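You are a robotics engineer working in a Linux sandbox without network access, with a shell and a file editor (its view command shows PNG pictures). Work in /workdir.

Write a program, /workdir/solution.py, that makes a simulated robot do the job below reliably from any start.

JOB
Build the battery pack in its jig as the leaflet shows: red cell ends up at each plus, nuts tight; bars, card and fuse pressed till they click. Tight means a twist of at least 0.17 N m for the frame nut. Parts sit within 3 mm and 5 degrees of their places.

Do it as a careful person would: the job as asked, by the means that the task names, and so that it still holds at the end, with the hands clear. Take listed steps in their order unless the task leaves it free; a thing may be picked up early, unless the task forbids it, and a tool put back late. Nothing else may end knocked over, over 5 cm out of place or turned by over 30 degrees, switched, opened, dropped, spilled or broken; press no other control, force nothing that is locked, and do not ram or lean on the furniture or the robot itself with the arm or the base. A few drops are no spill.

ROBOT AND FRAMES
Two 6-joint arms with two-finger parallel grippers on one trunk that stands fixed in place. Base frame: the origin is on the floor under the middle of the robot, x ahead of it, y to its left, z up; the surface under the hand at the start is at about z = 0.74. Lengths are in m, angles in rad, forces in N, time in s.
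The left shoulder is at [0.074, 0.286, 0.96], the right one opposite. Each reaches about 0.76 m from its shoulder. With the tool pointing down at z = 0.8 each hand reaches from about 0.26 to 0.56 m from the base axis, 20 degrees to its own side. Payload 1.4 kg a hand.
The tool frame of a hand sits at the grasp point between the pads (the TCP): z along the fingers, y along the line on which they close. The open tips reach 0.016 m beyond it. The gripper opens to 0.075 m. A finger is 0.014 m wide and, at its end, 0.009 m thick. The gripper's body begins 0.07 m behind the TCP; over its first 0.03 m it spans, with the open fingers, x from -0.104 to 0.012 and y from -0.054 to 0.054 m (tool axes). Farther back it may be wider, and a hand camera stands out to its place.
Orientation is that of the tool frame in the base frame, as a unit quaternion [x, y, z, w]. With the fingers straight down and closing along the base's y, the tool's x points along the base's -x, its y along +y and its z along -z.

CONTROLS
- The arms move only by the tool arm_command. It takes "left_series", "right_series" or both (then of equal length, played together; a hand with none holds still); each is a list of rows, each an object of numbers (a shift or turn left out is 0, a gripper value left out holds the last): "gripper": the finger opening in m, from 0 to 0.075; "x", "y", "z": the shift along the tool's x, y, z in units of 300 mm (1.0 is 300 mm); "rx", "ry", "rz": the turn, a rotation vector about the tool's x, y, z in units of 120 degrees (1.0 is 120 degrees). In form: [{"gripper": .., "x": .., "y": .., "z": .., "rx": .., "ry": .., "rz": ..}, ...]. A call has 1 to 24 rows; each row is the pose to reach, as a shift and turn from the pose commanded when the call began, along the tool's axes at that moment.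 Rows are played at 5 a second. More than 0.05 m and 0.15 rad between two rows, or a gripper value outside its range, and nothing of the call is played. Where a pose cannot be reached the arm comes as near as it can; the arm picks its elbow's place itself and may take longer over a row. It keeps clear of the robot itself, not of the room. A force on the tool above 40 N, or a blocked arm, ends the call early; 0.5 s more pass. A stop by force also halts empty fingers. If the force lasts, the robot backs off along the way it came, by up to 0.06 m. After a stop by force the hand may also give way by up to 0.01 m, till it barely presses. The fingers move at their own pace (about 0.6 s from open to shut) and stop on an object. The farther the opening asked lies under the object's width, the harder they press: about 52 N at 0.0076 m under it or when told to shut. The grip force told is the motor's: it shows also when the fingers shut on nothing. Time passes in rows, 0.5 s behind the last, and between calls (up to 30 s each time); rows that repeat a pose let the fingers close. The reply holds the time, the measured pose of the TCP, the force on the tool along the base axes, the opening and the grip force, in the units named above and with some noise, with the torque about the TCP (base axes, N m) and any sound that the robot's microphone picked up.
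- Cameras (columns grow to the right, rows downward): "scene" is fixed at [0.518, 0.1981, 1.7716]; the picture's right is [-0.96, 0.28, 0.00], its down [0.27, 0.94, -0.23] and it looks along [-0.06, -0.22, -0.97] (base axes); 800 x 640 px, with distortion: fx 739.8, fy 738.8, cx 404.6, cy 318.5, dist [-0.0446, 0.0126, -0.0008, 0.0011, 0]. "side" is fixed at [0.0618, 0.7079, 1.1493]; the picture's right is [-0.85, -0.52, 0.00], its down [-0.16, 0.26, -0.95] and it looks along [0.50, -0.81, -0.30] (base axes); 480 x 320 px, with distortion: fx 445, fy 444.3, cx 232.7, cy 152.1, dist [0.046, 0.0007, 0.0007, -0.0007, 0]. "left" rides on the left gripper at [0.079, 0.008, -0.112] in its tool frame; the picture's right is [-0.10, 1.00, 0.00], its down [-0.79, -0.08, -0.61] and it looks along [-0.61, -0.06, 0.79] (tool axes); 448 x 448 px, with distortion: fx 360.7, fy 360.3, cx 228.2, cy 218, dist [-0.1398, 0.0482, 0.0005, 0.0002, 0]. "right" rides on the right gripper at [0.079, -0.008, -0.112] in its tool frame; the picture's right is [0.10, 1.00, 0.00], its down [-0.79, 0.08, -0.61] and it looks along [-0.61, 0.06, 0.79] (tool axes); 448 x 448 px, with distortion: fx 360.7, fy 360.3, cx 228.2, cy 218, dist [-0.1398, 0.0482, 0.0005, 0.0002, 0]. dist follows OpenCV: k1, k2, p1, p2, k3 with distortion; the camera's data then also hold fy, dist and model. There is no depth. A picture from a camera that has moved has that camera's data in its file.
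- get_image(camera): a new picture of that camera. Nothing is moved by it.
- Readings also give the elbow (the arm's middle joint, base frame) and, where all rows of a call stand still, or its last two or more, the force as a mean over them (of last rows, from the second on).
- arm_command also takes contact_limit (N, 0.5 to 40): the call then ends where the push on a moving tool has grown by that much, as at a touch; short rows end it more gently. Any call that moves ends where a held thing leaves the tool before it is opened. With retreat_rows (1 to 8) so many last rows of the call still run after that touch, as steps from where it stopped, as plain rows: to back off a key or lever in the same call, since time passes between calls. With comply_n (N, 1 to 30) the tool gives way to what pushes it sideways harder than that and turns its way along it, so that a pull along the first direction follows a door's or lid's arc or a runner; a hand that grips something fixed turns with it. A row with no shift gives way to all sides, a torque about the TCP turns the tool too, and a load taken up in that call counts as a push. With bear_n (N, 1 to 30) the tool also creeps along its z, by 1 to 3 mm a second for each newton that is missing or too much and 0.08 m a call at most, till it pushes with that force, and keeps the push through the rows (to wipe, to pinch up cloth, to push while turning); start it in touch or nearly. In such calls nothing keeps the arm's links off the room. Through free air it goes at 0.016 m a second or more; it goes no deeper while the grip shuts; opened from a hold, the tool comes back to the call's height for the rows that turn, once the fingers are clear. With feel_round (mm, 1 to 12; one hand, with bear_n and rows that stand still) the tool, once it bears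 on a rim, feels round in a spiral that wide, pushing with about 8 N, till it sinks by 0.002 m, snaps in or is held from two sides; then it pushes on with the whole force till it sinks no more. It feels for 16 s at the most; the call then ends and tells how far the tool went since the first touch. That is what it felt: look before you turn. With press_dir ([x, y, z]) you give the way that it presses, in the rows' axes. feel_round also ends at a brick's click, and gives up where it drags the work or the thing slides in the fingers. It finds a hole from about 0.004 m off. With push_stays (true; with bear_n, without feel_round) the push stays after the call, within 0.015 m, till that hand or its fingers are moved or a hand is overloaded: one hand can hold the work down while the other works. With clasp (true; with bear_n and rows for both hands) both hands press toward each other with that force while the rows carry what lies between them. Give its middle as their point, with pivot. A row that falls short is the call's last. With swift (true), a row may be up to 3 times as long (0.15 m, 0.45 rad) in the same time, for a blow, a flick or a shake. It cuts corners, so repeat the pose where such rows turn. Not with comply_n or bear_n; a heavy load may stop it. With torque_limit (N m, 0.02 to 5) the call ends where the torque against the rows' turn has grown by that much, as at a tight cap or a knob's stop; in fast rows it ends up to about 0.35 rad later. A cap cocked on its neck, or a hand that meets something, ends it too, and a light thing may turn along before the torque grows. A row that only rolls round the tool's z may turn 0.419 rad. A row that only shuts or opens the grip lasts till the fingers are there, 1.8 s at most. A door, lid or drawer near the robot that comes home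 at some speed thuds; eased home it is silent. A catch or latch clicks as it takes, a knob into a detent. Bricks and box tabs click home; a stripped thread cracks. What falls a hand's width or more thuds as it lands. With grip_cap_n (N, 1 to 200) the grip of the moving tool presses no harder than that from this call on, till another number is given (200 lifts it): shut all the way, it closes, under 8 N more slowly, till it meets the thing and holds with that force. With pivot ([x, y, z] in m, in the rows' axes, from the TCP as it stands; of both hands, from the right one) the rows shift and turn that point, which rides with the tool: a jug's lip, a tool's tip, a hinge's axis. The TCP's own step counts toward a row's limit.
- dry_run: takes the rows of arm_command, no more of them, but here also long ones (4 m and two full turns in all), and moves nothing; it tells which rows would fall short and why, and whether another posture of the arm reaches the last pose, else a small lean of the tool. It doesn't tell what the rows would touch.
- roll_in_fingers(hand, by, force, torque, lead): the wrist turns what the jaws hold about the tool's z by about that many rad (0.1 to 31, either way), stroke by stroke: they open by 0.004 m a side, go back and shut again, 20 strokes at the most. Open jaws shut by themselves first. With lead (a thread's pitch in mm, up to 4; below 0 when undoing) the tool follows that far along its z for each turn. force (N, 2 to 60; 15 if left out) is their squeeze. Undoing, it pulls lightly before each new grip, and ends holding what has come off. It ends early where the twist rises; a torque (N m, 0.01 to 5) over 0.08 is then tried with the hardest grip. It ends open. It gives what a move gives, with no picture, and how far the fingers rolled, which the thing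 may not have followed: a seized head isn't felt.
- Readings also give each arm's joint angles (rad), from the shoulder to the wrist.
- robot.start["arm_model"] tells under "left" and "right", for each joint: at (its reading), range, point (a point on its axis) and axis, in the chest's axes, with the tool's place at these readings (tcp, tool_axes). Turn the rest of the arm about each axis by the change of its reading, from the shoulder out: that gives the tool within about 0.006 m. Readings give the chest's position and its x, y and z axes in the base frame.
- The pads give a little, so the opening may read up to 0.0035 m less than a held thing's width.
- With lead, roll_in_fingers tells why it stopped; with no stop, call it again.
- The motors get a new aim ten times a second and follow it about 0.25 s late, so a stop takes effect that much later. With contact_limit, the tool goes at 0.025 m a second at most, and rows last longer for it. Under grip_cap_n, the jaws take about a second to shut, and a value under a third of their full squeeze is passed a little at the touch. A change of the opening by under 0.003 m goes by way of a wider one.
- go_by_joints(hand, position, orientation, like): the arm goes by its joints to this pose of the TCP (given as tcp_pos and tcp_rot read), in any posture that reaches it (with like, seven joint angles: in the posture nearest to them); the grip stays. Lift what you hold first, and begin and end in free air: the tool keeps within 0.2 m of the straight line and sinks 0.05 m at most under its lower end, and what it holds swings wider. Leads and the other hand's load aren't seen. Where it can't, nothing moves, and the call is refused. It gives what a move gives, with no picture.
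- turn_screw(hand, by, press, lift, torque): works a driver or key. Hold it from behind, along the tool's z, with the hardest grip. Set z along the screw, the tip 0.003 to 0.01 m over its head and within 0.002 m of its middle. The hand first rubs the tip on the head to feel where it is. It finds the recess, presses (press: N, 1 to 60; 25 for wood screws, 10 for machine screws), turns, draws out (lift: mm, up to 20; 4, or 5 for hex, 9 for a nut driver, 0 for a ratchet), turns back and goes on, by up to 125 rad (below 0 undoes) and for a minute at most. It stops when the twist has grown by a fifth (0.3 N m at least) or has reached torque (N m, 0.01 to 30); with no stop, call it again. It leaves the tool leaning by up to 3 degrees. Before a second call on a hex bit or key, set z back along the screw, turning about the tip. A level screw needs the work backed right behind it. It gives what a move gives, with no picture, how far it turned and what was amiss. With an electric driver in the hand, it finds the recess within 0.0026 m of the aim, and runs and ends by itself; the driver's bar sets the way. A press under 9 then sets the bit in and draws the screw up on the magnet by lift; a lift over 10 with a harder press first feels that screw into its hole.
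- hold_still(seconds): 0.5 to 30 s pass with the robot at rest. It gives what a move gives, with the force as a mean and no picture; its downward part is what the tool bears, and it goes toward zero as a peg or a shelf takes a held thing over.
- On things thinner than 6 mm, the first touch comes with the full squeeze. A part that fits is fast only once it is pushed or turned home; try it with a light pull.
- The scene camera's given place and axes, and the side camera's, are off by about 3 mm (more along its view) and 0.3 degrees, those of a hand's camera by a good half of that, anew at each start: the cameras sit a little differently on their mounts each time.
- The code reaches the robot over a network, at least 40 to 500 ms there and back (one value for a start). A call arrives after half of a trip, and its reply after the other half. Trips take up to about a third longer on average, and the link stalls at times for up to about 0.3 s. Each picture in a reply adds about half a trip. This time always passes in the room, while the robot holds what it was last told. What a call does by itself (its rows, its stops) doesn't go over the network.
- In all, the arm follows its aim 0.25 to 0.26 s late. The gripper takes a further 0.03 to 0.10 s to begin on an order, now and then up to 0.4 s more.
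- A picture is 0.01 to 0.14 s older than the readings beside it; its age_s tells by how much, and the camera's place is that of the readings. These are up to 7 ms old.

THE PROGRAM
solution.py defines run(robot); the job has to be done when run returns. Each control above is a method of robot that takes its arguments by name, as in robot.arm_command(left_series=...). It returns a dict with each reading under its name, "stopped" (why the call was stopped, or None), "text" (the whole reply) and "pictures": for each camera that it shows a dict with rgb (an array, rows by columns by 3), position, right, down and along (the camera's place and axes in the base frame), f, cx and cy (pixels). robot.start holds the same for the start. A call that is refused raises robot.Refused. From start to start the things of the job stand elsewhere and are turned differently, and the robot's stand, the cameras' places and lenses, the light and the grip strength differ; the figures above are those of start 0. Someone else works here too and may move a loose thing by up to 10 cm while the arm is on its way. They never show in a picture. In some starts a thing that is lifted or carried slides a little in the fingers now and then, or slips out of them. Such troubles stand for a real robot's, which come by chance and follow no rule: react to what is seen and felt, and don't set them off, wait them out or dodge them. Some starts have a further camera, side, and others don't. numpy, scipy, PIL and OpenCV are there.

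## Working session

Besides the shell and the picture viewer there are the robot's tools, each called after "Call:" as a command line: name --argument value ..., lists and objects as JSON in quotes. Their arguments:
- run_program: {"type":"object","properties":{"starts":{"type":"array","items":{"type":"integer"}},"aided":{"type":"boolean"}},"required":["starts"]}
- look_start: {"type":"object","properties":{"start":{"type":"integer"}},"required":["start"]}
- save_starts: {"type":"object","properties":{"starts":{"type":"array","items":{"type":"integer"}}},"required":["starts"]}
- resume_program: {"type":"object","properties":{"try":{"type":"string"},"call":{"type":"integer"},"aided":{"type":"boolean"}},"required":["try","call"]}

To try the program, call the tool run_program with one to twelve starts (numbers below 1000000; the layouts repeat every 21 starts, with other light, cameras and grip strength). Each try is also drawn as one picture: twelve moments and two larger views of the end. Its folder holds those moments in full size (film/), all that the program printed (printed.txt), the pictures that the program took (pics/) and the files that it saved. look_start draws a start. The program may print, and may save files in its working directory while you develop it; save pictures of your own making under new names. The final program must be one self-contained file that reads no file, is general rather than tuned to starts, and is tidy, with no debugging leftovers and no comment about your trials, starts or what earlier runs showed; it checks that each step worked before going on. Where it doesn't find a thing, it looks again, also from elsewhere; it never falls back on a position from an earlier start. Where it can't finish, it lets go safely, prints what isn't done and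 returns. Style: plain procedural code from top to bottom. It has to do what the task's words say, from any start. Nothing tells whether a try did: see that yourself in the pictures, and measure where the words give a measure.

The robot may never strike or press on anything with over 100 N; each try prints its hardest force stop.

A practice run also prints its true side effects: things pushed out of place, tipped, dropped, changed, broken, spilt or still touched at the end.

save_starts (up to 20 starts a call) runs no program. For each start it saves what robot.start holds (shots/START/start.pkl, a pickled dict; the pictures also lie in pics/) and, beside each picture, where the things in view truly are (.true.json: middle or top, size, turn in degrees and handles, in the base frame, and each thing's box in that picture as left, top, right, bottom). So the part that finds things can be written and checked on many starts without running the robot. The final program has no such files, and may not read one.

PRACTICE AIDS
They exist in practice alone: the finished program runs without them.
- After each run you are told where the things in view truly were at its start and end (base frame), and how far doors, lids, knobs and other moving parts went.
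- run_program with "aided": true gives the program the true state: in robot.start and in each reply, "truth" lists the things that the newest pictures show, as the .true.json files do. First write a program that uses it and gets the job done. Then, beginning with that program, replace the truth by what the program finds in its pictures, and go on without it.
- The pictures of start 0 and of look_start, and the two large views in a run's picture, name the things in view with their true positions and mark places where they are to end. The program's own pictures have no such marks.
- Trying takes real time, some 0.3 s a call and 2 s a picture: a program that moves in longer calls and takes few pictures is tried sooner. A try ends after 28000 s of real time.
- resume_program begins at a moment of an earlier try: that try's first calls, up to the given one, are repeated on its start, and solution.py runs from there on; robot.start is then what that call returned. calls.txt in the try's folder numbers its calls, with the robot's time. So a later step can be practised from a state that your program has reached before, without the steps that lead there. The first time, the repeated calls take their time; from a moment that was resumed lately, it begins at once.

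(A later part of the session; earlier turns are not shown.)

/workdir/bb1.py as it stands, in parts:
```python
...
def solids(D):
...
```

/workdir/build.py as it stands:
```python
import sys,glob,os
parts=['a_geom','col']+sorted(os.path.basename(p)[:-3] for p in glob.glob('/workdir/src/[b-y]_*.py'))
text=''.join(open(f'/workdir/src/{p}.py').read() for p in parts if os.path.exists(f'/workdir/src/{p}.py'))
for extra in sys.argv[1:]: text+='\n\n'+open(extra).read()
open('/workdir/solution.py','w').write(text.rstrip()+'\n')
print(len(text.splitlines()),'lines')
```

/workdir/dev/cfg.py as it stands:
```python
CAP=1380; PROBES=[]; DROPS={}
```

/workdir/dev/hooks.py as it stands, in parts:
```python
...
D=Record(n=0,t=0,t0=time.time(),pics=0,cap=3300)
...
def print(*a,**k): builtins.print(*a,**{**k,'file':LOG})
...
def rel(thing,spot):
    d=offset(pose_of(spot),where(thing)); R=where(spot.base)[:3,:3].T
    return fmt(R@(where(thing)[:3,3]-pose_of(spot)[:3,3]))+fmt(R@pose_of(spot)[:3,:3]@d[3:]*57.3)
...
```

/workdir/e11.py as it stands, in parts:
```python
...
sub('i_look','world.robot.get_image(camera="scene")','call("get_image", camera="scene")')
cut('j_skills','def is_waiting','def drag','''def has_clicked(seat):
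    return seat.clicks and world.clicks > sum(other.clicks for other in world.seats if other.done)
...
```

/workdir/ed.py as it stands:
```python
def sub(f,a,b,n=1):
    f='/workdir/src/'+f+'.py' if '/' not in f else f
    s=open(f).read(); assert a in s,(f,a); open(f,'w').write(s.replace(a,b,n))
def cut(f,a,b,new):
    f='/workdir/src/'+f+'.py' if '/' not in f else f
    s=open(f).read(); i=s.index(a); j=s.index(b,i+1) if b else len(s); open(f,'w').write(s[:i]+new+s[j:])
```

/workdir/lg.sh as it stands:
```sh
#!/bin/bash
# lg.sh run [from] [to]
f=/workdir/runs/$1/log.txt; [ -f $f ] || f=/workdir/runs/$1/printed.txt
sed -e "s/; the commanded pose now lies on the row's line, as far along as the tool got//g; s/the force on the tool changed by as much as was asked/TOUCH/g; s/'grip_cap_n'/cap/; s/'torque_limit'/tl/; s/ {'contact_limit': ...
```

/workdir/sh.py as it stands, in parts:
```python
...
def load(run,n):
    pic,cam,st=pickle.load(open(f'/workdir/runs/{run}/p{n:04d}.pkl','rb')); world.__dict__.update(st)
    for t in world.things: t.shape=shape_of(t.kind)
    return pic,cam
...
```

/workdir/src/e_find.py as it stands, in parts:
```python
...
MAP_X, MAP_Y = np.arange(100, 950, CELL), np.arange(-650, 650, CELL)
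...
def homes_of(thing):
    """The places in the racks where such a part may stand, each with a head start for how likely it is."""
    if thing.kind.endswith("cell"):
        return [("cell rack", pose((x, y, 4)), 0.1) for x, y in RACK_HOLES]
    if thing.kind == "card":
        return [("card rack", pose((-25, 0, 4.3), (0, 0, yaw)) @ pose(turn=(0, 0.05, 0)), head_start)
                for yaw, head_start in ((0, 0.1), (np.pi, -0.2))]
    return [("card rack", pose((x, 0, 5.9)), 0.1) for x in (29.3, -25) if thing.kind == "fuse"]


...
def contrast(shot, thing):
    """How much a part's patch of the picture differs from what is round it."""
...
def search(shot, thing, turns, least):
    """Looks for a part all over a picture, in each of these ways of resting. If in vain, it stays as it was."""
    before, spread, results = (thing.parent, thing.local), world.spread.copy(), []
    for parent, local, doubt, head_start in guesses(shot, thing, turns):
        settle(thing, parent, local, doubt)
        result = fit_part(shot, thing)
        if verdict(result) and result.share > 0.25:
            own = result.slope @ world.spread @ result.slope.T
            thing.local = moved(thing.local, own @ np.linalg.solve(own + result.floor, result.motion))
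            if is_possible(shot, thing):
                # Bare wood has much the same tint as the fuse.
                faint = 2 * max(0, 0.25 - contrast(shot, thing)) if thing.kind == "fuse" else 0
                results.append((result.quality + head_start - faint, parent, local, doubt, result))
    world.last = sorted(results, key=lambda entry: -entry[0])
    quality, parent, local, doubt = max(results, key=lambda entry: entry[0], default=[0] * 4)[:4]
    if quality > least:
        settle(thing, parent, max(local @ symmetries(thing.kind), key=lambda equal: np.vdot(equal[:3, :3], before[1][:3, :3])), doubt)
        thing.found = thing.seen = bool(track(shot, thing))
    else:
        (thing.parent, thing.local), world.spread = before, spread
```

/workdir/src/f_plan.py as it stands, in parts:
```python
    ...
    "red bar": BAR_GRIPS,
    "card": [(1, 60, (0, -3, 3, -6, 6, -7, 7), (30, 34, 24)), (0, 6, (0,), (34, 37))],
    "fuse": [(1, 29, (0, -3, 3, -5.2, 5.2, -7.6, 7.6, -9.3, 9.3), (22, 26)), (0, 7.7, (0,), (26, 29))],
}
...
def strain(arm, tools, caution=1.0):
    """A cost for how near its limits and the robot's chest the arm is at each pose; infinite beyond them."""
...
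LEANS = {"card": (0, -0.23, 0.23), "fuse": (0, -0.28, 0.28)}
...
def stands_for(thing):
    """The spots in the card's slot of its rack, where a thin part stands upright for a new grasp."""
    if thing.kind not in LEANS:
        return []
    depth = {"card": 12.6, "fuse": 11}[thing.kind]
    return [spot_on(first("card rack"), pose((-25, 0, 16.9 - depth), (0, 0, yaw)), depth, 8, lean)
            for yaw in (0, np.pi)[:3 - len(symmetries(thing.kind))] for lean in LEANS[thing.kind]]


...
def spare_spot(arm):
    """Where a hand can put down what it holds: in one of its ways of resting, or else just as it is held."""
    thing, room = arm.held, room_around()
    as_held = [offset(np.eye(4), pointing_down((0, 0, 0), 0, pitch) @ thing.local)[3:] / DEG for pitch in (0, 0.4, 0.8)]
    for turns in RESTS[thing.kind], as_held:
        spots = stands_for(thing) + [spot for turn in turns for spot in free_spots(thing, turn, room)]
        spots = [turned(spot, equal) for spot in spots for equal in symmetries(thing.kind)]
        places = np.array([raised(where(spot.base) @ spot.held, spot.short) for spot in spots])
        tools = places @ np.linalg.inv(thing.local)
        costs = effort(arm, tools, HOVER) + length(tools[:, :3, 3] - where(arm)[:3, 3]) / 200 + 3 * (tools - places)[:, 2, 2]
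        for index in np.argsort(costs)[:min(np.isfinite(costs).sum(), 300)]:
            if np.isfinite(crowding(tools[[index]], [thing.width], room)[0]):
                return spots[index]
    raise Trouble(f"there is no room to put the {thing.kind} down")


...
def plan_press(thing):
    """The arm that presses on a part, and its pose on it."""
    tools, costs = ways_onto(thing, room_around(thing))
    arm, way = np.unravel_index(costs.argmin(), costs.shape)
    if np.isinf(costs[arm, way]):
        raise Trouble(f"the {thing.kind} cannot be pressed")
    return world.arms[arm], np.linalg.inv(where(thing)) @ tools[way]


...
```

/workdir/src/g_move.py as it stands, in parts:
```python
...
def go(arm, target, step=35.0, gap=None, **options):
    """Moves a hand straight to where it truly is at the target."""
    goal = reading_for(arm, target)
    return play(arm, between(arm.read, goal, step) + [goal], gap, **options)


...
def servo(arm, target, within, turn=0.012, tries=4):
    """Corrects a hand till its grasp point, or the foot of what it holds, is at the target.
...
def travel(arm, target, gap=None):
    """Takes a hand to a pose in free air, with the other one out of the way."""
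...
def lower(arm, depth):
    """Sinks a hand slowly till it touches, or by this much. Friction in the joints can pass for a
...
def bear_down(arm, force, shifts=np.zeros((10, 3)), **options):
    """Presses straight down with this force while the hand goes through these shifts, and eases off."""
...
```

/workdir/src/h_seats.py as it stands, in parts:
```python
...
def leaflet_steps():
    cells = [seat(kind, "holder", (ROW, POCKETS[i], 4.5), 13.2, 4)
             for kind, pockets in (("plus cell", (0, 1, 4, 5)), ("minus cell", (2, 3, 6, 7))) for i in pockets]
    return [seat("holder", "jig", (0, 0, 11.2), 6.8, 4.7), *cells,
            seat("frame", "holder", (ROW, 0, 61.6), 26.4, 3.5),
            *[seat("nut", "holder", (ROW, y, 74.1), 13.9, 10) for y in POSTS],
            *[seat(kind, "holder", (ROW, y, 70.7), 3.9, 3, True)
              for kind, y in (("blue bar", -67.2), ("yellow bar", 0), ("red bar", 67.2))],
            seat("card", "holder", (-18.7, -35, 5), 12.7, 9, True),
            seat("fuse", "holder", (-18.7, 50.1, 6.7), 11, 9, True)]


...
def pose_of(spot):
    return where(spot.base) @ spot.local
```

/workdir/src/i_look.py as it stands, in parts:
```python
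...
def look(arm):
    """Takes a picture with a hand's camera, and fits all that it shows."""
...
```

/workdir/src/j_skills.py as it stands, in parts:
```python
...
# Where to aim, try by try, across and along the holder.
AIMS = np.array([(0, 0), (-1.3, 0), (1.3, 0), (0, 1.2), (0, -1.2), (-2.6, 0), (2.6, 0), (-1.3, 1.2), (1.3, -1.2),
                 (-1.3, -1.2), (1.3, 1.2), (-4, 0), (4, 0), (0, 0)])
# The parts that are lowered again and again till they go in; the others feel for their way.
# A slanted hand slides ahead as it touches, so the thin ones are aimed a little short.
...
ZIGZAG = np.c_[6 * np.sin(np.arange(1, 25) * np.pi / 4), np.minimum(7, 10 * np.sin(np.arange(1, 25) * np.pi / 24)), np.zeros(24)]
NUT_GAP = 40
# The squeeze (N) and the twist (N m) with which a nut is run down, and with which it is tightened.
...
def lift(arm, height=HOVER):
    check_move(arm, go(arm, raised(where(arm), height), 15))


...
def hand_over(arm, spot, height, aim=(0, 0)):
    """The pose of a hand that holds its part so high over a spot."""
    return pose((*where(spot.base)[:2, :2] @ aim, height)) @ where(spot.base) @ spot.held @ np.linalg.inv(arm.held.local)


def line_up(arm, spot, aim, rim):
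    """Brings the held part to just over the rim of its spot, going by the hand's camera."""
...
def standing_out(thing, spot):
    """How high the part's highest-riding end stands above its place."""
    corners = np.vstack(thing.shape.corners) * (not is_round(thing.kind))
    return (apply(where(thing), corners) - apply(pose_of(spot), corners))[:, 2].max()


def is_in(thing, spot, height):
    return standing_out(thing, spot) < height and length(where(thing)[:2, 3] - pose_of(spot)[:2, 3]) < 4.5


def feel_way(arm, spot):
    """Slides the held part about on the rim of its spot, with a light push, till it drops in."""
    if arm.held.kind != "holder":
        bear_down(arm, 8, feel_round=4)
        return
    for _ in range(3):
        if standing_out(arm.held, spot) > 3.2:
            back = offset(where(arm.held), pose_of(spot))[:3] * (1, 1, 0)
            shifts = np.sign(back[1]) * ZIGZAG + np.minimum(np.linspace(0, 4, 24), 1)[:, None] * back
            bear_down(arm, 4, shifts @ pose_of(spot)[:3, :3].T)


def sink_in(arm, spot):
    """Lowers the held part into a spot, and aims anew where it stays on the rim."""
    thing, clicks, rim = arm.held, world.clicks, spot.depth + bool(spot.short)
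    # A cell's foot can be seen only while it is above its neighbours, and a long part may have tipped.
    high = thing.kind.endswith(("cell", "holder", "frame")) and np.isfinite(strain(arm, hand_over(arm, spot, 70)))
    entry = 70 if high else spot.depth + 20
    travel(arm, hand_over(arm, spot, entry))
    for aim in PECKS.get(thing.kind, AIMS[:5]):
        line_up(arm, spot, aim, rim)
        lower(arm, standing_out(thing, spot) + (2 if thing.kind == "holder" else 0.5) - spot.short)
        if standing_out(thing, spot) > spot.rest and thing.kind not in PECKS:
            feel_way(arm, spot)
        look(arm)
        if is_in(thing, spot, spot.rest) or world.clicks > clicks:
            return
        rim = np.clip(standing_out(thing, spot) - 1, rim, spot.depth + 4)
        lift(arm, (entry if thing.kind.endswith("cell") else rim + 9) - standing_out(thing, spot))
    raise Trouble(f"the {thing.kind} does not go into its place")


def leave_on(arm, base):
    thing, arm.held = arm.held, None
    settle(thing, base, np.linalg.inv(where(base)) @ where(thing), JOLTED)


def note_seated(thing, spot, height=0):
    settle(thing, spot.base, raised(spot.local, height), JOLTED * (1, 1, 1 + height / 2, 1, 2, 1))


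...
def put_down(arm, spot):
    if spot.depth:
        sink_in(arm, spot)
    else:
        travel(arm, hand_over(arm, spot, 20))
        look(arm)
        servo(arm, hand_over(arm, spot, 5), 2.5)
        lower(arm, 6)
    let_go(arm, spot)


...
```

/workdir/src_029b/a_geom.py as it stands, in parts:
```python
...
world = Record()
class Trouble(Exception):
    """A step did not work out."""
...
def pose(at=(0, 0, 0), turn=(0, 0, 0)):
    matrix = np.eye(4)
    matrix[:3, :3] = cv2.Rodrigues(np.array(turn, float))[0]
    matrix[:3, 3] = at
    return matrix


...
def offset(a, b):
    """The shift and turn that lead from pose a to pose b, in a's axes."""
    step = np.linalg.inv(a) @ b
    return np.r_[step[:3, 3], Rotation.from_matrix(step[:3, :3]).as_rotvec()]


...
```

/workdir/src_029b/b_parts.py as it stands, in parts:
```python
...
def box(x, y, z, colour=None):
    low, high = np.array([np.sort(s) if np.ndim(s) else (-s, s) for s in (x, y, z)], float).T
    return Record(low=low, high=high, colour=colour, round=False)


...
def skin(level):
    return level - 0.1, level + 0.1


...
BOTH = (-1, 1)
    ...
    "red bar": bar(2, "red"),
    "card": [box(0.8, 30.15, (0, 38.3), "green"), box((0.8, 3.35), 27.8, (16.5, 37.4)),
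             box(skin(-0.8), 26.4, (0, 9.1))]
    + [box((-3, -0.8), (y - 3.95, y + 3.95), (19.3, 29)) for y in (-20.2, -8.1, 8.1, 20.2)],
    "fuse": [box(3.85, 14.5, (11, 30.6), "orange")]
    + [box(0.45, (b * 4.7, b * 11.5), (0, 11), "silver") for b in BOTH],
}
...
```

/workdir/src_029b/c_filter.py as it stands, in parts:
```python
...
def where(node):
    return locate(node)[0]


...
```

```bash
cd /workdir; W=210 ./lg.sh 030_start218 140 215 | sed 's/ gap[0-9.]*//; s/TOUCH TOUCH/T/' | grep -v "^  [0-9]* t.* n2 "| head -100
```

```text
  140 look r hand [-2.6 0.1 1.0 0.1 -0.1 0.1] holder 0.81/0.80[0.7 -2.8 0.6 -0.2 -0.3 0] card 0.56/0.89[0 -0.1 0 -0.1 0 0]
TRIAL card face 0.65 f n140 h 11.1 10.5 9.3 [1.4 -0.3 10.7][0.3 -8.7 -0.1] -> [0.0 2.8 8.8][0.6 -9.8 -0.4] slid [0 -0.1 0 -0.1 0 0]
  142 t363 r n7 d[6.4 -0.9 11.6] got[5.8 -2.1 11.9] F[0.9 -0.1 1.7]  
    AIM [-0.7 0] 13.7
  143 look r hand [-0.3 1.2 -0.4 -0.2 0 0] holder 0.88/0.87[-0.7 -2.0 -0.1 -0.1 0 -0.1] card 0.51/0.87[0 0 0.1 -0.1 0 0]
  144 t366 r n3 d[0.8 -0.3 -14.8] got[1.9 1.4 -14.5] F[-1.1 -1.2 1.1]  
  146 look r hand [0.5 1.6 -0.3 -0.3 0 -0.1] holder 0.91/0.80[-0.1 -1.0 0 -0.1 -0.1 0] card 0.52/0.86[0 -0.1 0.1 -0.1 0 0]
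  148 t373 r n10 d[0 0 -12.9] got[0.7 -0.2 -4.7] F[1.0 0 -0.5] T
  149 t375 r n7 d[0 0 -8.2] got[0.0 -0.1 -0.7] F[-0.3 0.1 1.8] {'contact_limit': 7} T
      lower card [0.8 -0.3 16.1] -> [1.3 -0.6 10.7][0.1 -8.8 -0.3]
  150 look r hand [0.0 1.3 -0.3 -0.2 0 -0.2] holder 0.83/0.80[0.0 -0.8 0 0 -0.1 0] card 0.56/0.87[0 -0.1 0 -0.1 0 0]
      in? True card out 11.0 [-0.1 0.1 10.8][0.0 -8.6 0]
  151 t378 r n3 d[0.0 0 0] got[2.2 -0.4 0.4] F[-0.5 -0.3 0.3]  
  152 t380 r n3 d[0.0 -0.1 25.1] got[-0.1 -0.6 21.8] F[1.0 0.3 -2.2]  
  153 look r hand [-0.6 1.5 -0.5 -0.2 -0.1 -0.2] card 0.59/0.79[-0.2 -0.3 2.8 1.0 -1.6 0.2]
      in? True card out 5.3 [-0.2 -0.3 4.8][1.0 -1.6 0.2]
THUMB card left z [ 0.34  0.   -0.94] x [0.94 0.   0.34]
  154 t386 r n22 d[-99.9 -341.0 153.2] got[-100.7 -340.4 155.8] F[1.2 -1.0 -0.5]  
  155 t393 l n24 d[265.7 -501.4 -64.9] got[265.7 -502.7 -63.9] F[-0.1 -0.1 -0.5]  
  156 t396 l n10 d[-156.7 -201.3 -49.4] got[-157.8 -199.2 -51.4] F[-0.2 0.6 1.5]  
  157 look l hand [-2.8 -1.1 -1.3 -0.7 -0.1 -0.2] 
  158 t399 l n4 d[2.9 -0.6 -21.0] got[2.3 -0.4 -24.7] F[0.2 -3.1 -0.4]  
  159 look l hand [-1.5 -0.5 -0.5 0 0.4 0.1] 
  160 t402 l n3 d[1.0 -1.1 -12.4] got[2.7 -2.5 -8.3] F[0.5 -0.1 1.0]  
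  164 t409 l n7 d[-0.1 -0.2 -7.9] got[5.3 0.5 -0.2] F[-0.1 0.8 1.7] T
  165 t410 l n6 d[-0.1 -0.2 -7.7] got[0.5 0.1 0.1] F[-0.8 1.4 1.0] T
  166 t414 l n19 d[0.0 0 0] got[13.2 -1.5 -13.7] F[-5.1 6.4 22.4] {'bear_n': 25}  left hand out of reach, approached as far as the arm can: row 14 (row 14: the arm would meet the robot's body; short by 0
  167 t416 l n3 d[7.0 1.2 17.3] got[0.0 0.2 2.9] F[-3.8 0.5 15.4]  
  168 t418 l n3 d[4.4 -5.0 13.2] got[-0.5 -0.6 2.6] F[-3.8 4.5 7.6]  
  171 t422 l n3 d[0.4 0.6 25.0] got[0.1 -4.5 19.4] F[-0.8 0.9 0.3]  
  172 look l hand [-1.0 -0.7 -0.8 0 0.3 0.2] holder 0.82/0.90[1.7 -3.0 0 0 0.2 -0.1] card 0.56/0.49[1.0 1.0 0.2 -0.4 2.1 1.0]
TROUBLE the card is not fast in its place
CLEAR HANDS
  173 t425 l n4 d[0.6 1.1 40.0] got[1.3 1.6 39.2] F[0.2 -0.7 -1.8]  
      in? True card out 5.7 [1.2 0.6 5.0][-1.3 -1.3 -2.0]
THUMB card left z [ 0.34  0.   -0.94] x [0.94 0.   0.34]
  174 t427 l n4 d[-13.7 4.6 -15.1] got[-14.9 6.4 -12.5] F[0.0 -1.3 0.8]  
  175 look l hand [-0.8 -0.2 -0.8 -0.3 0 0.1] 
  176 t430 l n4 d[2.3 -2.4 -22.9] got[2.7 -4.0 -21.4] F[-2.1 5.3 0.3]  
  177 look l hand [-0.3 -0.7 -1.0 -0.1 0.1 0.1] card 0.61/0.72[0.3 -0.4 -0.3 -0.8 -0.5 -0.1]
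  178 t433 l n3 d[-0.4 0.7 -19.3] got[0.0 -1.1 -19.5] F[-0.8 6.0 0.4]  
  182 t440 l n7 d[-0.1 -0.2 -7.9] got[1.0 -0.2 -0.1] F[0.1 0.9 0.3] T
  183 t442 l n6 d[-0.1 -0.2 -7.8] got[0.5 0 -1.3] F[-0.3 1.0 5.7] {'contact_limit': 7} 
  184 t446 l n19 d[0.0 0 0] got[10.8 -0.1 -13.3] F[-2.5 3.3 24.1] {'bear_n': 25}  left hand out of reach, approached as far as the arm can: row 15 (row 15: the arm would meet the robot's body; short by 0
  185 t448 l n4 d[9.2 -2.2 20.2] got[0.6 0.1 3.3] F[-3.6 5.1 12.2]  
  189 t454 l n3 d[0.4 0.6 25.0] got[0.1 4.7 19.1] F[0.2 0.3 -1.5]  
  190 look l hand [-1.2 -0.2 -0.2 0 0.2 0] card 0.63/0.57[1.5 0.5 -0.2 -1.3 -1.8 0.6]
TROUBLE the card is not fast in its place
CLEAR HANDS
  191 t457 l n4 d[0.6 1.0 39.9] got[0.7 -0.6 39.3] F[0.9 -3.4 -0.8]  
      in? True card out 6.3 [3.2 0.9 4.5][-3.4 -3.2 -0.9]
THUMB card left z [ 0.56 -0.66 -0.5 ] x [-0.32  0.38 -0.87]
  192 t464 l n24 d[-19.2 -26.6 -15.0] got[-17.7 -26.2 -11.6] F[-1.0 -0.4 2.1]  
  193 look l hand [1.5 1.3 0.9 -0.4 0.4 0.3] plus cell 0.70/0.75[0.2 0.4 0 0 0 0]
  194 t467 l n4 d[-3.2 -1.6 -21.9] got[-4.0 -0.3 -21.4] F[-0.8 0.8 1.6]  
  195 look l hand [-0.6 2.1 0 -0.3 0.1 0] card!! 0.17/0.77
  196 t470 l n3 d[-1.0 -2.8 -18.2] got[0.3 -4.5 -17.8] F[-1.3 2.2 2.1]  
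  200 t477 l n7 d[-0.2 -0.1 -7.8] got[0.4 -1.8 -0.5] F[0.2 -0.7 0.6] T
  201 t479 l n6 d[-0.2 -0.1 -7.3] got[0.8 -1.9 -3.0] F[-0.9 2.5 2.5] {'contact_limit': 7} 
  202 t484 l n19 d[0.0 0 0] got[10.3 -32.5 -21.8] F[-5.4 7.3 22.6] {'bear_n': 25}  heard: snap
  203 t486 l n5 d[4.1 -9.8 29.2] got[0.7 -2.0 3.5] F[-3.1 5.8 12.6]  
  204 t488 l n4 d[3.7 -6.3 19.1] got[1.1 -1.0 2.3] F[-1.3 0.2 7.1]  
  205 t489 l n3 d[1.3 -5.6 13.4] got[0.2 -1.6 1.1] F[-2.4 4.9 6.7]  
  207 t492 l n3 d[0.3 0.7 25.3] got[-1.9 3.7 14.5] F[-0.1 -0.9 -2.5]  
  208 look l hand [-0.1 1.3 1.7 -0.3 0 0.2] holder 0.55/0.52[0 0.6 0.1 0 0.2 0.2]
      in? True card out 0 [0.0 0 0][0.0 0 0]
SEAT card 362 real 1065
DRAG True fuse right [397.6 -276.1 741.8] shift [0.0 -28.0 0] z [ 0.    0.64 -0.77] x [-0.   -0.77 -0.64]
  210 t507 l n24 d[11.6 745.7 121.5] got[17.9 747.4 120.6] F[0.4 1.0 0.4]  
  211 t509 l n6 d[-132.4 14.6 31.9] got[-133.4 14.8 32.9] F[1.0 1.4 0.4]  
  212 t515 r n23 d[193.1 215.8 -183.7] got[191.9 215.3 -185.3] F[-0.8 0.2 1.0]  
  213 look r hand [1.3 -2.2 -2.2 0.2 0.4 -0.4] holder!! 0.33/0.67 minus cell 0.73/0.79[-0.5 0.1 0 0.1 0.3 0] minus cell 0.73/0.72[-0.3 0.6 0.1 0.5 0.1 0] minus cell 0.69/0.78[-0.3 0.4 0 0.3 0.3 0] fuse 0.80/0.6
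  214 t518 r n3 d[-0.6 3.3 -19.0] got[0.9 2.9 -19.9] F[-1.8 0.2 1.2]  
  215 look r hand [0.6 0.4 -1.1 0 -0.1 0] 
```

```bash
cd /workdir; for f in runs/02[4-9]*/log.txt runs/030*/log.txt; do awk -v f=$f '/^THUMB/{if(k)print f,k,r; k=$0; r="-"} k&&/heard.*(snap|click)/{r="CLICK " ($0~/bear_n/?"bear":"lower")} /^SEAT|^TROUBLE/{if(k)print f,k,r,$0; k=""}' $f; done | sed 's/runs.//; s/.log.txt//' | cut -c1-170
```

```text
024_start109 THUMB card left z [-0. -0. -1.] x [ 0.94  0.34 -0.  ] CLICK bear
024_start109 THUMB card left z [-0. -0. -1.] x [ 0.94  0.34 -0.  ] -
024_start109 THUMB card left z [-0.16 -0.06 -0.98] x [ 0.93  0.34 -0.17] -
024_start109 THUMB card left z [-0.16 -0.06 -0.98] x [ 0.93  0.34 -0.17] - SEAT card 773 real 3171
028_start0 THUMB card left z [ 0.17  0.03 -0.98] x [0.97 0.17 0.17] CLICK lower TROUBLE the card is not fast in its place
028_start0 THUMB card left z [ 0.34  0.06 -0.94] x [0.93 0.16 0.34] - SEAT card 144 real 1025
028_start29 THUMB card left z [-0. -0. -1.] x [ 1.  0. -0.] - TROUBLE the card is not fast in its place
028_start29 THUMB card right z [-0.  0. -1.] x [-0. -1. -0.] - TROUBLE the card is not fast in its place
028_start29 THUMB card left z [-0.  0. -1.] x [ 1.  0. -0.] - TROUBLE the card is not fast in its place
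028_start29 THUMB card left z [ 0.17  0.03 -0.98] x [0.97 0.17 0.17] - TROUBLE the card is not fast in its place
028_start29 THUMB card left z [ 0.34  0.   -0.94] x [0.94 0.   0.34] - TROUBLE the card is not fast in its place
028_start29 THUMB card left z [ 0.38 -0.66 -0.64] x [-0.32  0.56 -0.77] - TROUBLE the card is not fast in its place
028_start35 THUMB card left z [ 0.17  0.   -0.98] x [0.98 0.   0.17] CLICK bear SEAT card 460 real 1173
028_start7 THUMB card left z [-0. -0. -1.] x [ 0.98  0.17 -0.  ] CLICK bear TROUBLE the card is not fast in its place
028_start7 THUMB card left z [-0. -0. -1.] x [ 0.87  0.5  -0.  ] - SEAT card 160 real 599
028_start8 THUMB card left z [ 0.34  0.   -0.94] x [0.94 0.   0.34] CLICK bear SEAT card 345 real 1152
029_start128 THUMB yellow bar left z [ 0.  0. -1.] x [-0.5  -0.87 -0.  ] CLICK lower SEAT yell 61 real 2538
029_start128 THUMB red bar left z [ 0.  0. -1.] x [-0.34 -0.94 -0.  ] CLICK lower SEAT red  61 real 2625
029_start128 THUMB card left z [ 0.77 -0.   -0.64] x [-0.64 -0.   -0.77] CLICK bear TROUBLE the card is not fast in its place
029_start128 THUMB card right z [ 0.34  0.   -0.94] x [0.94 0.   0.34] - SEAT card 506 real 3438
029_start130 THUMB card left z [ 0.17  0.03 -0.98] x [0.97 0.17 0.17] CLICK lower SEAT card 66 real 2751
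029_start134 THUMB card left z [ 0.17  0.   -0.98] x [0.98 0.   0.17] CLICK lower SEAT card 88 real 2755
029_start135 THUMB card right z [ 0.34 -0.06 -0.94] x [ 0.93 -0.16  0.34] CLICK lower SEAT card 246 real 4074
029_start139 THUMB card left z [ 0.34  0.   -0.94] x [0.94 0.   0.34] CLICK bear SEAT card 145 real 2776
030_start147 THUMB card right z [ 0.77 -0.   -0.64] x [-0.64 -0.   -0.77] CLICK bear SEAT card 298 real 983
030_start155 THUMB fuse left z [-0. -0. -1.] x [ 1.  0. -0.] CLICK bear SEAT fuse 279 real 1201
030_start161 THUMB card left z [ 0.17  0.   -0.98] x [0.98 0.   0.17] CLICK lower SEAT card 198 real 815
030_start176 THUMB fuse left z [ 0.17  0.   -0.98] x [0.98 0.   0.17] CLICK bear SEAT fuse 281 real 1215
030_start182 THUMB card left z [ 0.17  0.   -0.98] x [0.98 0.   0.17] CLICK lower SEAT card 223 real 870
030_start197 THUMB card left z [ 0.34  0.   -0.94] x [0.94 0.   0.34] CLICK bear SEAT card 256 real 899
030_start203 THUMB card left z [ 0.17  0.   -0.98] x [0.98 0.   0.17] - TROUBLE the card is not fast in its place
030_start203 THUMB card left z [ 0.38 -0.66 -0.64] x [-0.32  0.56 -0.77] - TROUBLE the card is not fast in its place
030_start218 THUMB card left z [ 0.34  0.   -0.94] x [0.94 0.   0.34] - TROUBLE the card is not fast in its place
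030_start218 THUMB card left z [ 0.34  0.   -0.94] x [0.94 0.   0.34] - TROUBLE the card is not fast in its place
030_start218 THUMB card left z [ 0.56 -0.66 -0.5 ] x [-0.32  0.38 -0.87] CLICK bear SEAT card 362 real 1065
030_start224 THUMB card left z [ 0.34  0.   -0.94] x [0.94 0.   0.34] CLICK lower SEAT card 185 real 799
```

```bash
cd /workdir; cp -r src src_030; cat ed.py; cat > ch1.py <<'EOF'
from ed import *
sub('b_parts','''[box(0.8, 30.15, (0, 38.3), "green"), box((0.8, 3.35), 27.8, (16.5, 37.4)),
             box(skin(-0.8), 26.4, (0, 9.1))]
    + [box((-3, -0.8), (y - 3.95, y + 3.95), (19.3, 29))''','''[box(1.05, 30.3, (0, 38.2), "green"), box((1.05, 3.5), 27.5, (16.8, 37.4)),
             box(skin(-1.05), 26.4, (0, 9.1))]
    + [box((-3.1, -1.05), (y - 3.95, y + 3.95), (19.3, 29.4))''')
sub('b_parts','''[box(3.85, 14.5, (11, 30.6), "orange")]
    + [box(0.45, (b * 4.7, b * 11.5), (0, 11), "silver")''','''[box(4.35, 14.2, (11.2, 30.6), "orange")]
    + [box(0.5, (b * 4.7, b * 11.5), (0, 11.2), "silver")''')
sub('f_plan','"card": [(1, 60, (0','"card": [(1, 60.6, (0')
sub('f_plan','(0, 6, (0,), (34, 37))','(0, 6.5, (0,), (34, 37))')
sub('f_plan','"fuse": [(1, 29, (0','"fuse": [(1, 28.4, (0')
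sub('f_plan','(0, 7.7, (0,), (26, 29))','(0, 8.7, (0,), (26, 29))')
sub('f_plan','{"card": 12.6, "fuse": 11}','{"card": 12.6, "fuse": 11.2}')
sub('f_plan','depth, 8, lean)','depth, 9.5, lean)')
sub('h_seats','(-18.7, 50.1, 6.7), 11, 9, True','(-18.7, 50.1, 6.5), 11.2, 9, True')
sub('e_find','((0, 0.1), (np.pi, -0.2))','((0, 0.3), (np.pi, 0))')
sub('e_find','''# Bare wood has much the same tint as the fuse.
                faint = 2 * max(0, 0.25 - contrast(shot, thing)) if thing.kind == "fuse" else 0''','''# Bare wood has much the same tint as the fuse, and the bare table as the card.
                faint = 2 * max(0, 0.25 - contrast(shot, thing)) if thing.kind in ("fuse", "card") else 0''')
sub('f_plan','''+ 3 * (tools - places)[:, 2, 2]
''','''+ 3 * (tools - places)[:, 2, 2]
        costs += np.maximum(MAP_X[world.top.any(1).argmax()] + 100 - places[:, 0, 3], 0) / 10
''')
sub('f_plan','''"""The arm that presses on a part, and its pose on it."""''','''"""The arm that presses on a part, and its pose on it: a little short, since the tips slide ahead under load."""''')
sub('f_plan','''    return world.arms[arm], np.linalg.inv(where(thing)) @ tools[way]
''','''    return world.arms[arm], np.linalg.inv(where(thing)) @ pose((-3.5, 0, 0)) @ tools[way]
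''')
sub('j_skills','''        servo(arm, hand_over(arm, spot, 5), 2.5)
        lower(arm, 6)
''','''        servo(arm, hand_over(arm, spot, 11), 2.5)
        lower(arm, 13)
''')
cut('j_skills','# The parts that are lowered again','NUT_GAP = 40','''# A hand slides ahead as it touches, so the thin parts are aimed a little short.
SHORT_AIMS = np.outer([-1.8, -0.6, -3, -1.8, 0.6, -4.2, -1.2, -2.4], (1, 0))
# The path on which the holder is slid over the jig's rim.
ZIGZAG = np.c_[6 * np.sin(np.arange(1, 25) * np.pi / 4), np.minimum(7, 10 * np.sin(np.arange(1, 25) * np.pi / 24)), np.zeros(24)]
# How far a thin part is rolled to set one corner into its slot, and that corner's path across the slot and on to its end.
ROLLS = {"card": 0.05, "fuse": 0.1}
CORNERING = np.c_[-3 * np.sin(np.minimum(np.arange(1, 25), 12) * np.pi / 6), np.clip(np.arange(-11, 13) / 2, 0, 5), np.zeros(24)]
''')
cut('j_skills','def feel_way(arm, spot):','def leave_on','''def feel_way(arm, spot):
    """Slides the held part about on the rim of its spot, with a light push, till it drops in."""
    if arm.held.kind != "holder":
        bear_down(arm, 8, feel_round=4)
        return
    lengthwise = np.sign(offset(where(arm.held), pose_of(spot))[1])
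    for sign in lengthwise, -lengthwise, lengthwise, -lengthwise:
        if standing_out(arm.held, spot) > 3.2:
            back = offset(where(arm.held), pose_of(spot))[:3] * (1, 1, 0)
            shifts = sign * ZIGZAG + np.minimum(np.linspace(0, 4, 24), 1)[:, None] * back
            bear_down(arm, 4, shifts @ pose_of(spot)[:3, :3].T)


def drop_in(arm, spot, aim, rim):
    """Lowers a part straight into its spot. A cell would tip in the fingers if it felt for its way."""
    thing = arm.held
    line_up(arm, spot, aim, rim)
    lower(arm, standing_out(thing, spot) + (2 if thing.kind == "holder" else 0.5))
    if standing_out(thing, spot) > spot.rest and not thing.kind.endswith("cell"):
        feel_way(arm, spot)


def tilted(spot, shift, turn):
    """A spot at which the part is held shifted, and turned about its foot."""
    foot = spot.local[:3, 3]
    return Record(**vars(spot) | {"held": pose(foot + shift, turn) @ pose(-foot) @ spot.held})


def slot_in(arm, spot, aim, rim):
    """Sets one corner of a thin part into its slot, slides it to the slot's end, where the other
    corner drops in too, and levels it."""
    thing, roll = arm.held, ROLLS[arm.held.kind]
    if thing.width < 10:
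        # The planned lean leaves the fingers more room than they need on a part's faces.
        spot = tilted(spot, (0, 0, 0), (0, -0.35 * np.arcsin(spot.held[0, 2]), 0))
    rolled = {side: tilted(spot, (0, 2.5 * side, roll * thing.shape.solids[-1].high[1]), (roll * side, 0, 0)) for side in BOTH}
    side = min(BOTH, key=lambda side: strain(arm, hand_over(arm, rolled[side], rim), 0))
    line_up(arm, rolled[side], aim, rim)
    lower(arm, 9)
    bear_down(arm, 3, CORNERING * (1, -side, 0) @ where(spot.base)[:3, :3].T)
    go(arm, hand_over(arm, spot, (where(thing) - pose_of(spot))[2, 3]), 3, contact_limit=8)
    lower(arm, standing_out(thing, spot) + 0.5 - spot.short)


def sink_in(arm, spot):
    """Lowers the held part into a spot, and aims anew where it stays on the rim."""
    thing, clicks, rim = arm.held, world.clicks, spot.depth + bool(spot.short)
    # A cell's foot can be seen only while it is above its neighbours, and a long part may have tipped.
    high = thing.kind.endswith(("cell", "holder", "frame")) and np.isfinite(strain(arm, hand_over(arm, spot, 70)))
    entry = 70 if high else spot.depth + 20
    travel(arm, hand_over(arm, spot, entry))
    for aim in SHORT_AIMS if thing.kind in ROLLS else AIMS:
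        (slot_in if thing.kind in ROLLS else drop_in)(arm, spot, aim, rim)
        look(arm)
        if is_in(thing, spot, spot.rest) or world.clicks > clicks:
            return
        rim = np.clip(standing_out(thing, spot) - 1, rim, spot.depth + 4)
        lift(arm, (entry if thing.kind.endswith("cell") else rim + 10) - standing_out(thing, spot))
    raise Trouble(f"the {thing.kind} does not go into its place")


''')
cut('j_skills','AIMS = np.array([(0, 0), (-1.3','# A hand slides ahead','''AIMS = np.array([(0, 0), (0, 0), (-1.3, 0), (1.3, 0), (0, 1.2), (0, -1.2)])
''')
EOF
python ch1.py; sed -n 1,18p src/j_skills.py
```

```text
def sub(f,a,b,n=1):
    f='/workdir/src/'+f+'.py' if '/' not in f else f
    s=open(f).read(); assert a in s,(f,a); open(f,'w').write(s.replace(a,b,n))
def cut(f,a,b,new):
    f='/workdir/src/'+f+'.py' if '/' not in f else f
    s=open(f).read(); i=s.index(a); j=s.index(b,i+1) if b else len(s); open(f,'w').write(s[:i]+new+s[j:])

# ---------------------------------------------------------------- handling a part

JOLTED = np.array([1, 1, 1.5, 0.03, 0.03, 0.02])
# Where to aim, try by try, across and along the holder.
AIMS = np.array([(0, 0), (0, 0), (-1.3, 0), (1.3, 0), (0, 1.2), (0, -1.2)])
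# A hand slides ahead as it touches, so the thin parts are aimed a little short.
SHORT_AIMS = np.outer([-1.8, -0.6, -3, -1.8, 0.6, -4.2, -1.2, -2.4], (1, 0))
# The path on which the holder is slid over the jig's rim.
ZIGZAG = np.c_[6 * np.sin(np.arange(1, 25) * np.pi / 4), np.minimum(7, 10 * np.sin(np.arange(1, 25) * np.pi / 24)), np.zeros(24)]
# How far a thin part is rolled to set one corner into its slot, and that corner's path across the slot and on to its end.
ROLLS = {"card": 0.05, "fuse": 0.1}
CORNERING = np.c_[-3 * np.sin(np.minimum(np.arange(1, 25), 12) * np.pi / 6), np.clip(np.arange(-11, 13) / 2, 0, 5), np.zeros(24)]
NUT_GAP = 40
# The squeeze (N) and the twist (N m) with which a nut is run down, and with which it is tightened.
RUNNING, TIGHTENING = (15, 0.11), (36, 0.26)
ROCKING = np.outer([0] * 8 + [3, 6, 6, 3, 0, -3, -6, -6, -3, 0, 0], (1, 0, 0))
```

```bash
cd /workdir; export OMP_NUM_THREADS=1; python - <<'EOF'
from ed import *
sub('j_skills','(0, 2.5 * side, roll * thing.shape.solids[-1].high[1])','(0, 2.5 * side, 1.4)')
EOF
cat > dev/exp2.py <<'EOF'
_sink1=sink_in
def sink_in(arm,spot):
    thing=arm.held
    if thing.kind in LEANS and spot.base.kind=='holder' and thing.kind not in D.tested:
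        D.tested.append(thing.kind); rim=spot.depth+bool(spot.short); r0=ROLLS[thing.kind]
        travel(arm,hand_over(arm,spot,spot.depth+20)); c0=world.clicks
        s=Record(**vars(spot)|{'short':4.5})
        try:
            for k,roll in enumerate([.05,.05] if thing.kind=='card' else [.1,0,.1]):
                ROLLS[thing.kind]=roll; slot_in(arm,s,SHORT_AIMS[(k+1)%3],rim); h1=standing_out(thing,s); look(arm); h2=standing_out(thing,s)
                print(f'TRIAL {thing.kind} {"face" if thing.width<10 else "edge"} roll {roll} aim {SHORT_AIMS[(k+1)%3][0]} n{D.n} h {h1:.1f} {h2:.1f}',rel(thing,s))
                if world.clicks>c0: return
                lift(arm,rim+10-h2)
        finally: ROLLS[thing.kind]=r0
    _sink1(arm,spot)
D.tested=[]
EOF
echo "CAP=1500; PROBES=[]; DROPS={}" > dev/cfg.py; python build.py dev/hooks.py dev/short.py dev/exp2.py dev/cfg.py; cat p1.py; timeout 500 python p1.py 8 14 3 9 2>&1 | tail -40
```

```text
2425 lines
from lib import *
pit=lambda M:round(np.arctan2(-M[2,0],-M[2,2])/DEG)
yaw=lambda M:round(np.arctan2(M[0,1],M[1,1])/-DEG)
only=os.environ.get('ONLY')
for k in map(int,sys.argv[1:]):
    world.__dict__.update(pickle.load(open(f'v/w{k}.pkl','rb'))); world.seats=leaflet_steps()
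    for a in world.arms: a.failures=[]
    done=[]; out=[]; t0=time.time()
    for s in world.seats:
        c=[t for t in known(*done) if t.kind==s.kind]
        if not c: out.append(s.kind+' MISSING'); continue
        t=c[0]
        for n in range(7 if not only or s.kind in only else 0):
            p=choose_leg(c,s)
            if p:
                t=p.thing; H=where(p.spot.base)@p.spot.held@p.grip
                if p.cost>6 or p.spot.short or only: out.append(f"{s.kind} {''.join('LR'[l[1]] for l in p.legs)} {p.cost:.0f} w{p.width:.0f} p{pit(where(t)@p.grip)}/{pit(H)} y{yaw(H)} {p.spot.base.kind[:6]}{' lean%.0f'%(offset(p.spot.local,p.spot.held)[4]*57) if p.spot.short else ''}")
                settle(t,p.spot.base,p.spot.local,np.zeros(6))
                if p.spot.base.kind==s.base:
                    if p.spot.short:
                        try: a,tool=plan_press(t); M=where(t)@tool; out.append(f'thumb {a.name} p{pit(M)} y{yaw(M)}')
                        except Trouble as e: out.append(str(e))
                    break
                continue
            f=plan_fetch(t)
            if f:
                M=where(t)@f.grip; a=f.arm; print('fetch',t.kind,where(t)[:2,3].round(),a.name,f.roll,pit(M),yaw(M),apply(f.grip,PADS))
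                keep=t.parent,t.local; settle(t,a,np.linalg.inv(f.grip),np.zeros(6)); a.held=t; t.width=f.width; r=a.read; a.read=reading_for(a,M)
                sp=spare_spot(a); a.held=None; a.read=r; settle(t,sp.base,sp.local,np.zeros(6)); out.append(f'FETCH {t.kind} {where(t)[:3,3].round()}'); continue
            w=plan_drag(t)
            if not w: out.append('UNREACHABLE '+t.kind); break
            arm,tool,shift=w.arm,w.tool,w.shift; out.append('pressed' if w.pressed else 'pushed')
            M=where(t)@tool; out.append(f'DRAG {s.kind} {where(t)[:2,3].round()} a{np.arctan2(where(t)[1,1],where(t)[0,1])/DEG:.0f} {arm.name} {shift[:2].round()} p{pit(M)} y{yaw(M)}'); t.local=pose(shift)@t.local
        done.append(t); settle(t,first(s.base),s.local,np.zeros(6))
    print(k,where(first('jig'))[:2,3].round(),f'{time.time()-t0:.0f}s',' | '.join(out),flush=True)
8 [ 320. -134.] 27s card R 48 w6 p5/5 y90 holder lean-13 | thumb left p0 y-180 | fuse R 28 w28 p-25/49 y0 card r lean16 | fuse R 48 w9 p5/5 y90 holder lean16 | thumb left p0 y-180
14 [ 321. -120.] 23s frame RL 13 w30 p30/30 y0 node | nut LR 7 w23 p10/10 y-75 node | card R 52 w6 p5/5 y91 holder lean-13 | thumb left p60 y-60 | fuse RR 38 w28 p0/0 y75 node | fuse R 27 w28 p-25/49 y0 card r lean16 | fuse R 51 w9 p10/10 y91 holder lean16 | thumb left p60 y-50
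3 [374. -49.] 11s card R 9 w61 p58/60 y0 holder | fuse RL 25 w28 p45/45 y30 node | fuse L 9 w28 p50/-40 y-180 holder
9 [375.  52.] 10s card R 6 w61 p59/60 y0 holder | fuse RR 21 w28 p20/20 y90 node | fuse R 10 w28 p-25/65 y0 holder
```

Call:
run_program --starts '[239,260,281,245,266,287,177,172,168,171,181,185]'

```text
start 239: the program ran to its end; ended at 940 s after 561 calls; force stops 0; side effects: pack card is still touched; picture: runs/031_start239/film.png
truly, at the start (base frame, m): 
truly, at the end (base frame, m): 
hold 145, CAP real 1501

start 260: the program ran to its end; ended at 849 s after 556 calls; force stops 3, the hardest at 48 N; side effects: pack fuse is still touched; picture: runs/031_start260/film.png
truly, at the start (base frame, m): 
truly, at the end (base frame, m): 
hold 118, card 214, CAP real 1502

start 281: the program ran to its end; ended at 877 s after 544 calls; force stops 0; side effects: pack fuse is still touched; picture: runs/031_start281/film.png
truly, at the start (base frame, m): 
truly, at the end (base frame, m): 
hold 148, card 250, CAP real 1501

start 245: the program ran to its end; ended at 553 s after 301 calls; force stops 0; side effects: none; picture: runs/031_start245/film.png
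truly, at the start (base frame, m): 
truly, at the end (base frame, m): 
hold 111, card 148, fuse 285 real 1025

start 266: the program ran to its end; ended at 647 s after 335 calls; force stops 21, the hardest at 59 N; side effects: none; picture: runs/031_start266/film.png
truly, at the start (base frame, m): 
truly, at the end (base frame, m): 
hold 120, card 136, fuse FAILED real 1152

start 287: the program ran to its end; ended at 584 s after 346 calls; force stops 0; side effects: none; picture: runs/031_start287/film.png
truly, at the start (base frame, m): 
truly, at the end (base frame, m): 
hold 115, card 149, fuse 310 real 1076

start 177: the program ran to its end; ended at 888 s after 553 calls; force stops 0; side effects: pack card is still touched; picture: runs/031_start177/film.png
truly, at the start (base frame, m): 
truly, at the end (base frame, m): 
hold 105, CAP real 1503

start 172: the program ran to its end; ended at 919 s after 567 calls; force stops 0; side effects: pack fuse is still touched; picture: runs/031_start172/film.png
truly, at the start (base frame, m): 
truly, at the end (base frame, m): 
hold 117, card 610, CAP real 1505

start 168: the program ran to its end; ended at 374 s after 209 calls; force stops 0; side effects: none; picture: runs/031_start168/film.png
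truly, at the start (base frame, m): 
truly, at the end (base frame, m): 
hold 106, card 72, fuse 187 real 808

start 171: the program ran to its end; ended at 868 s after 288 calls; force stops 0; side effects: none; picture: runs/031_start171/film.png
truly, at the start (base frame, m): 
truly, at the end (base frame, m): 
hold 217, CAP real 1504

start 181: the program ran to its end; ended at 683 s after 327 calls; force stops 0; side effects: none; picture: runs/031_start181/film.png
truly, at the start (base frame, m): 
truly, at the end (base frame, m): 
hold 157, card 287, fuse 231 real 1164

start 185: the program ran to its end; ended at 856 s after 485 calls; force stops 0; side effects: none; picture: runs/031_start185/film.png
truly, at the start (base frame, m): 
truly, at the end (base frame, m): 
hold 139, card 218, fuse 492 real 1421
```

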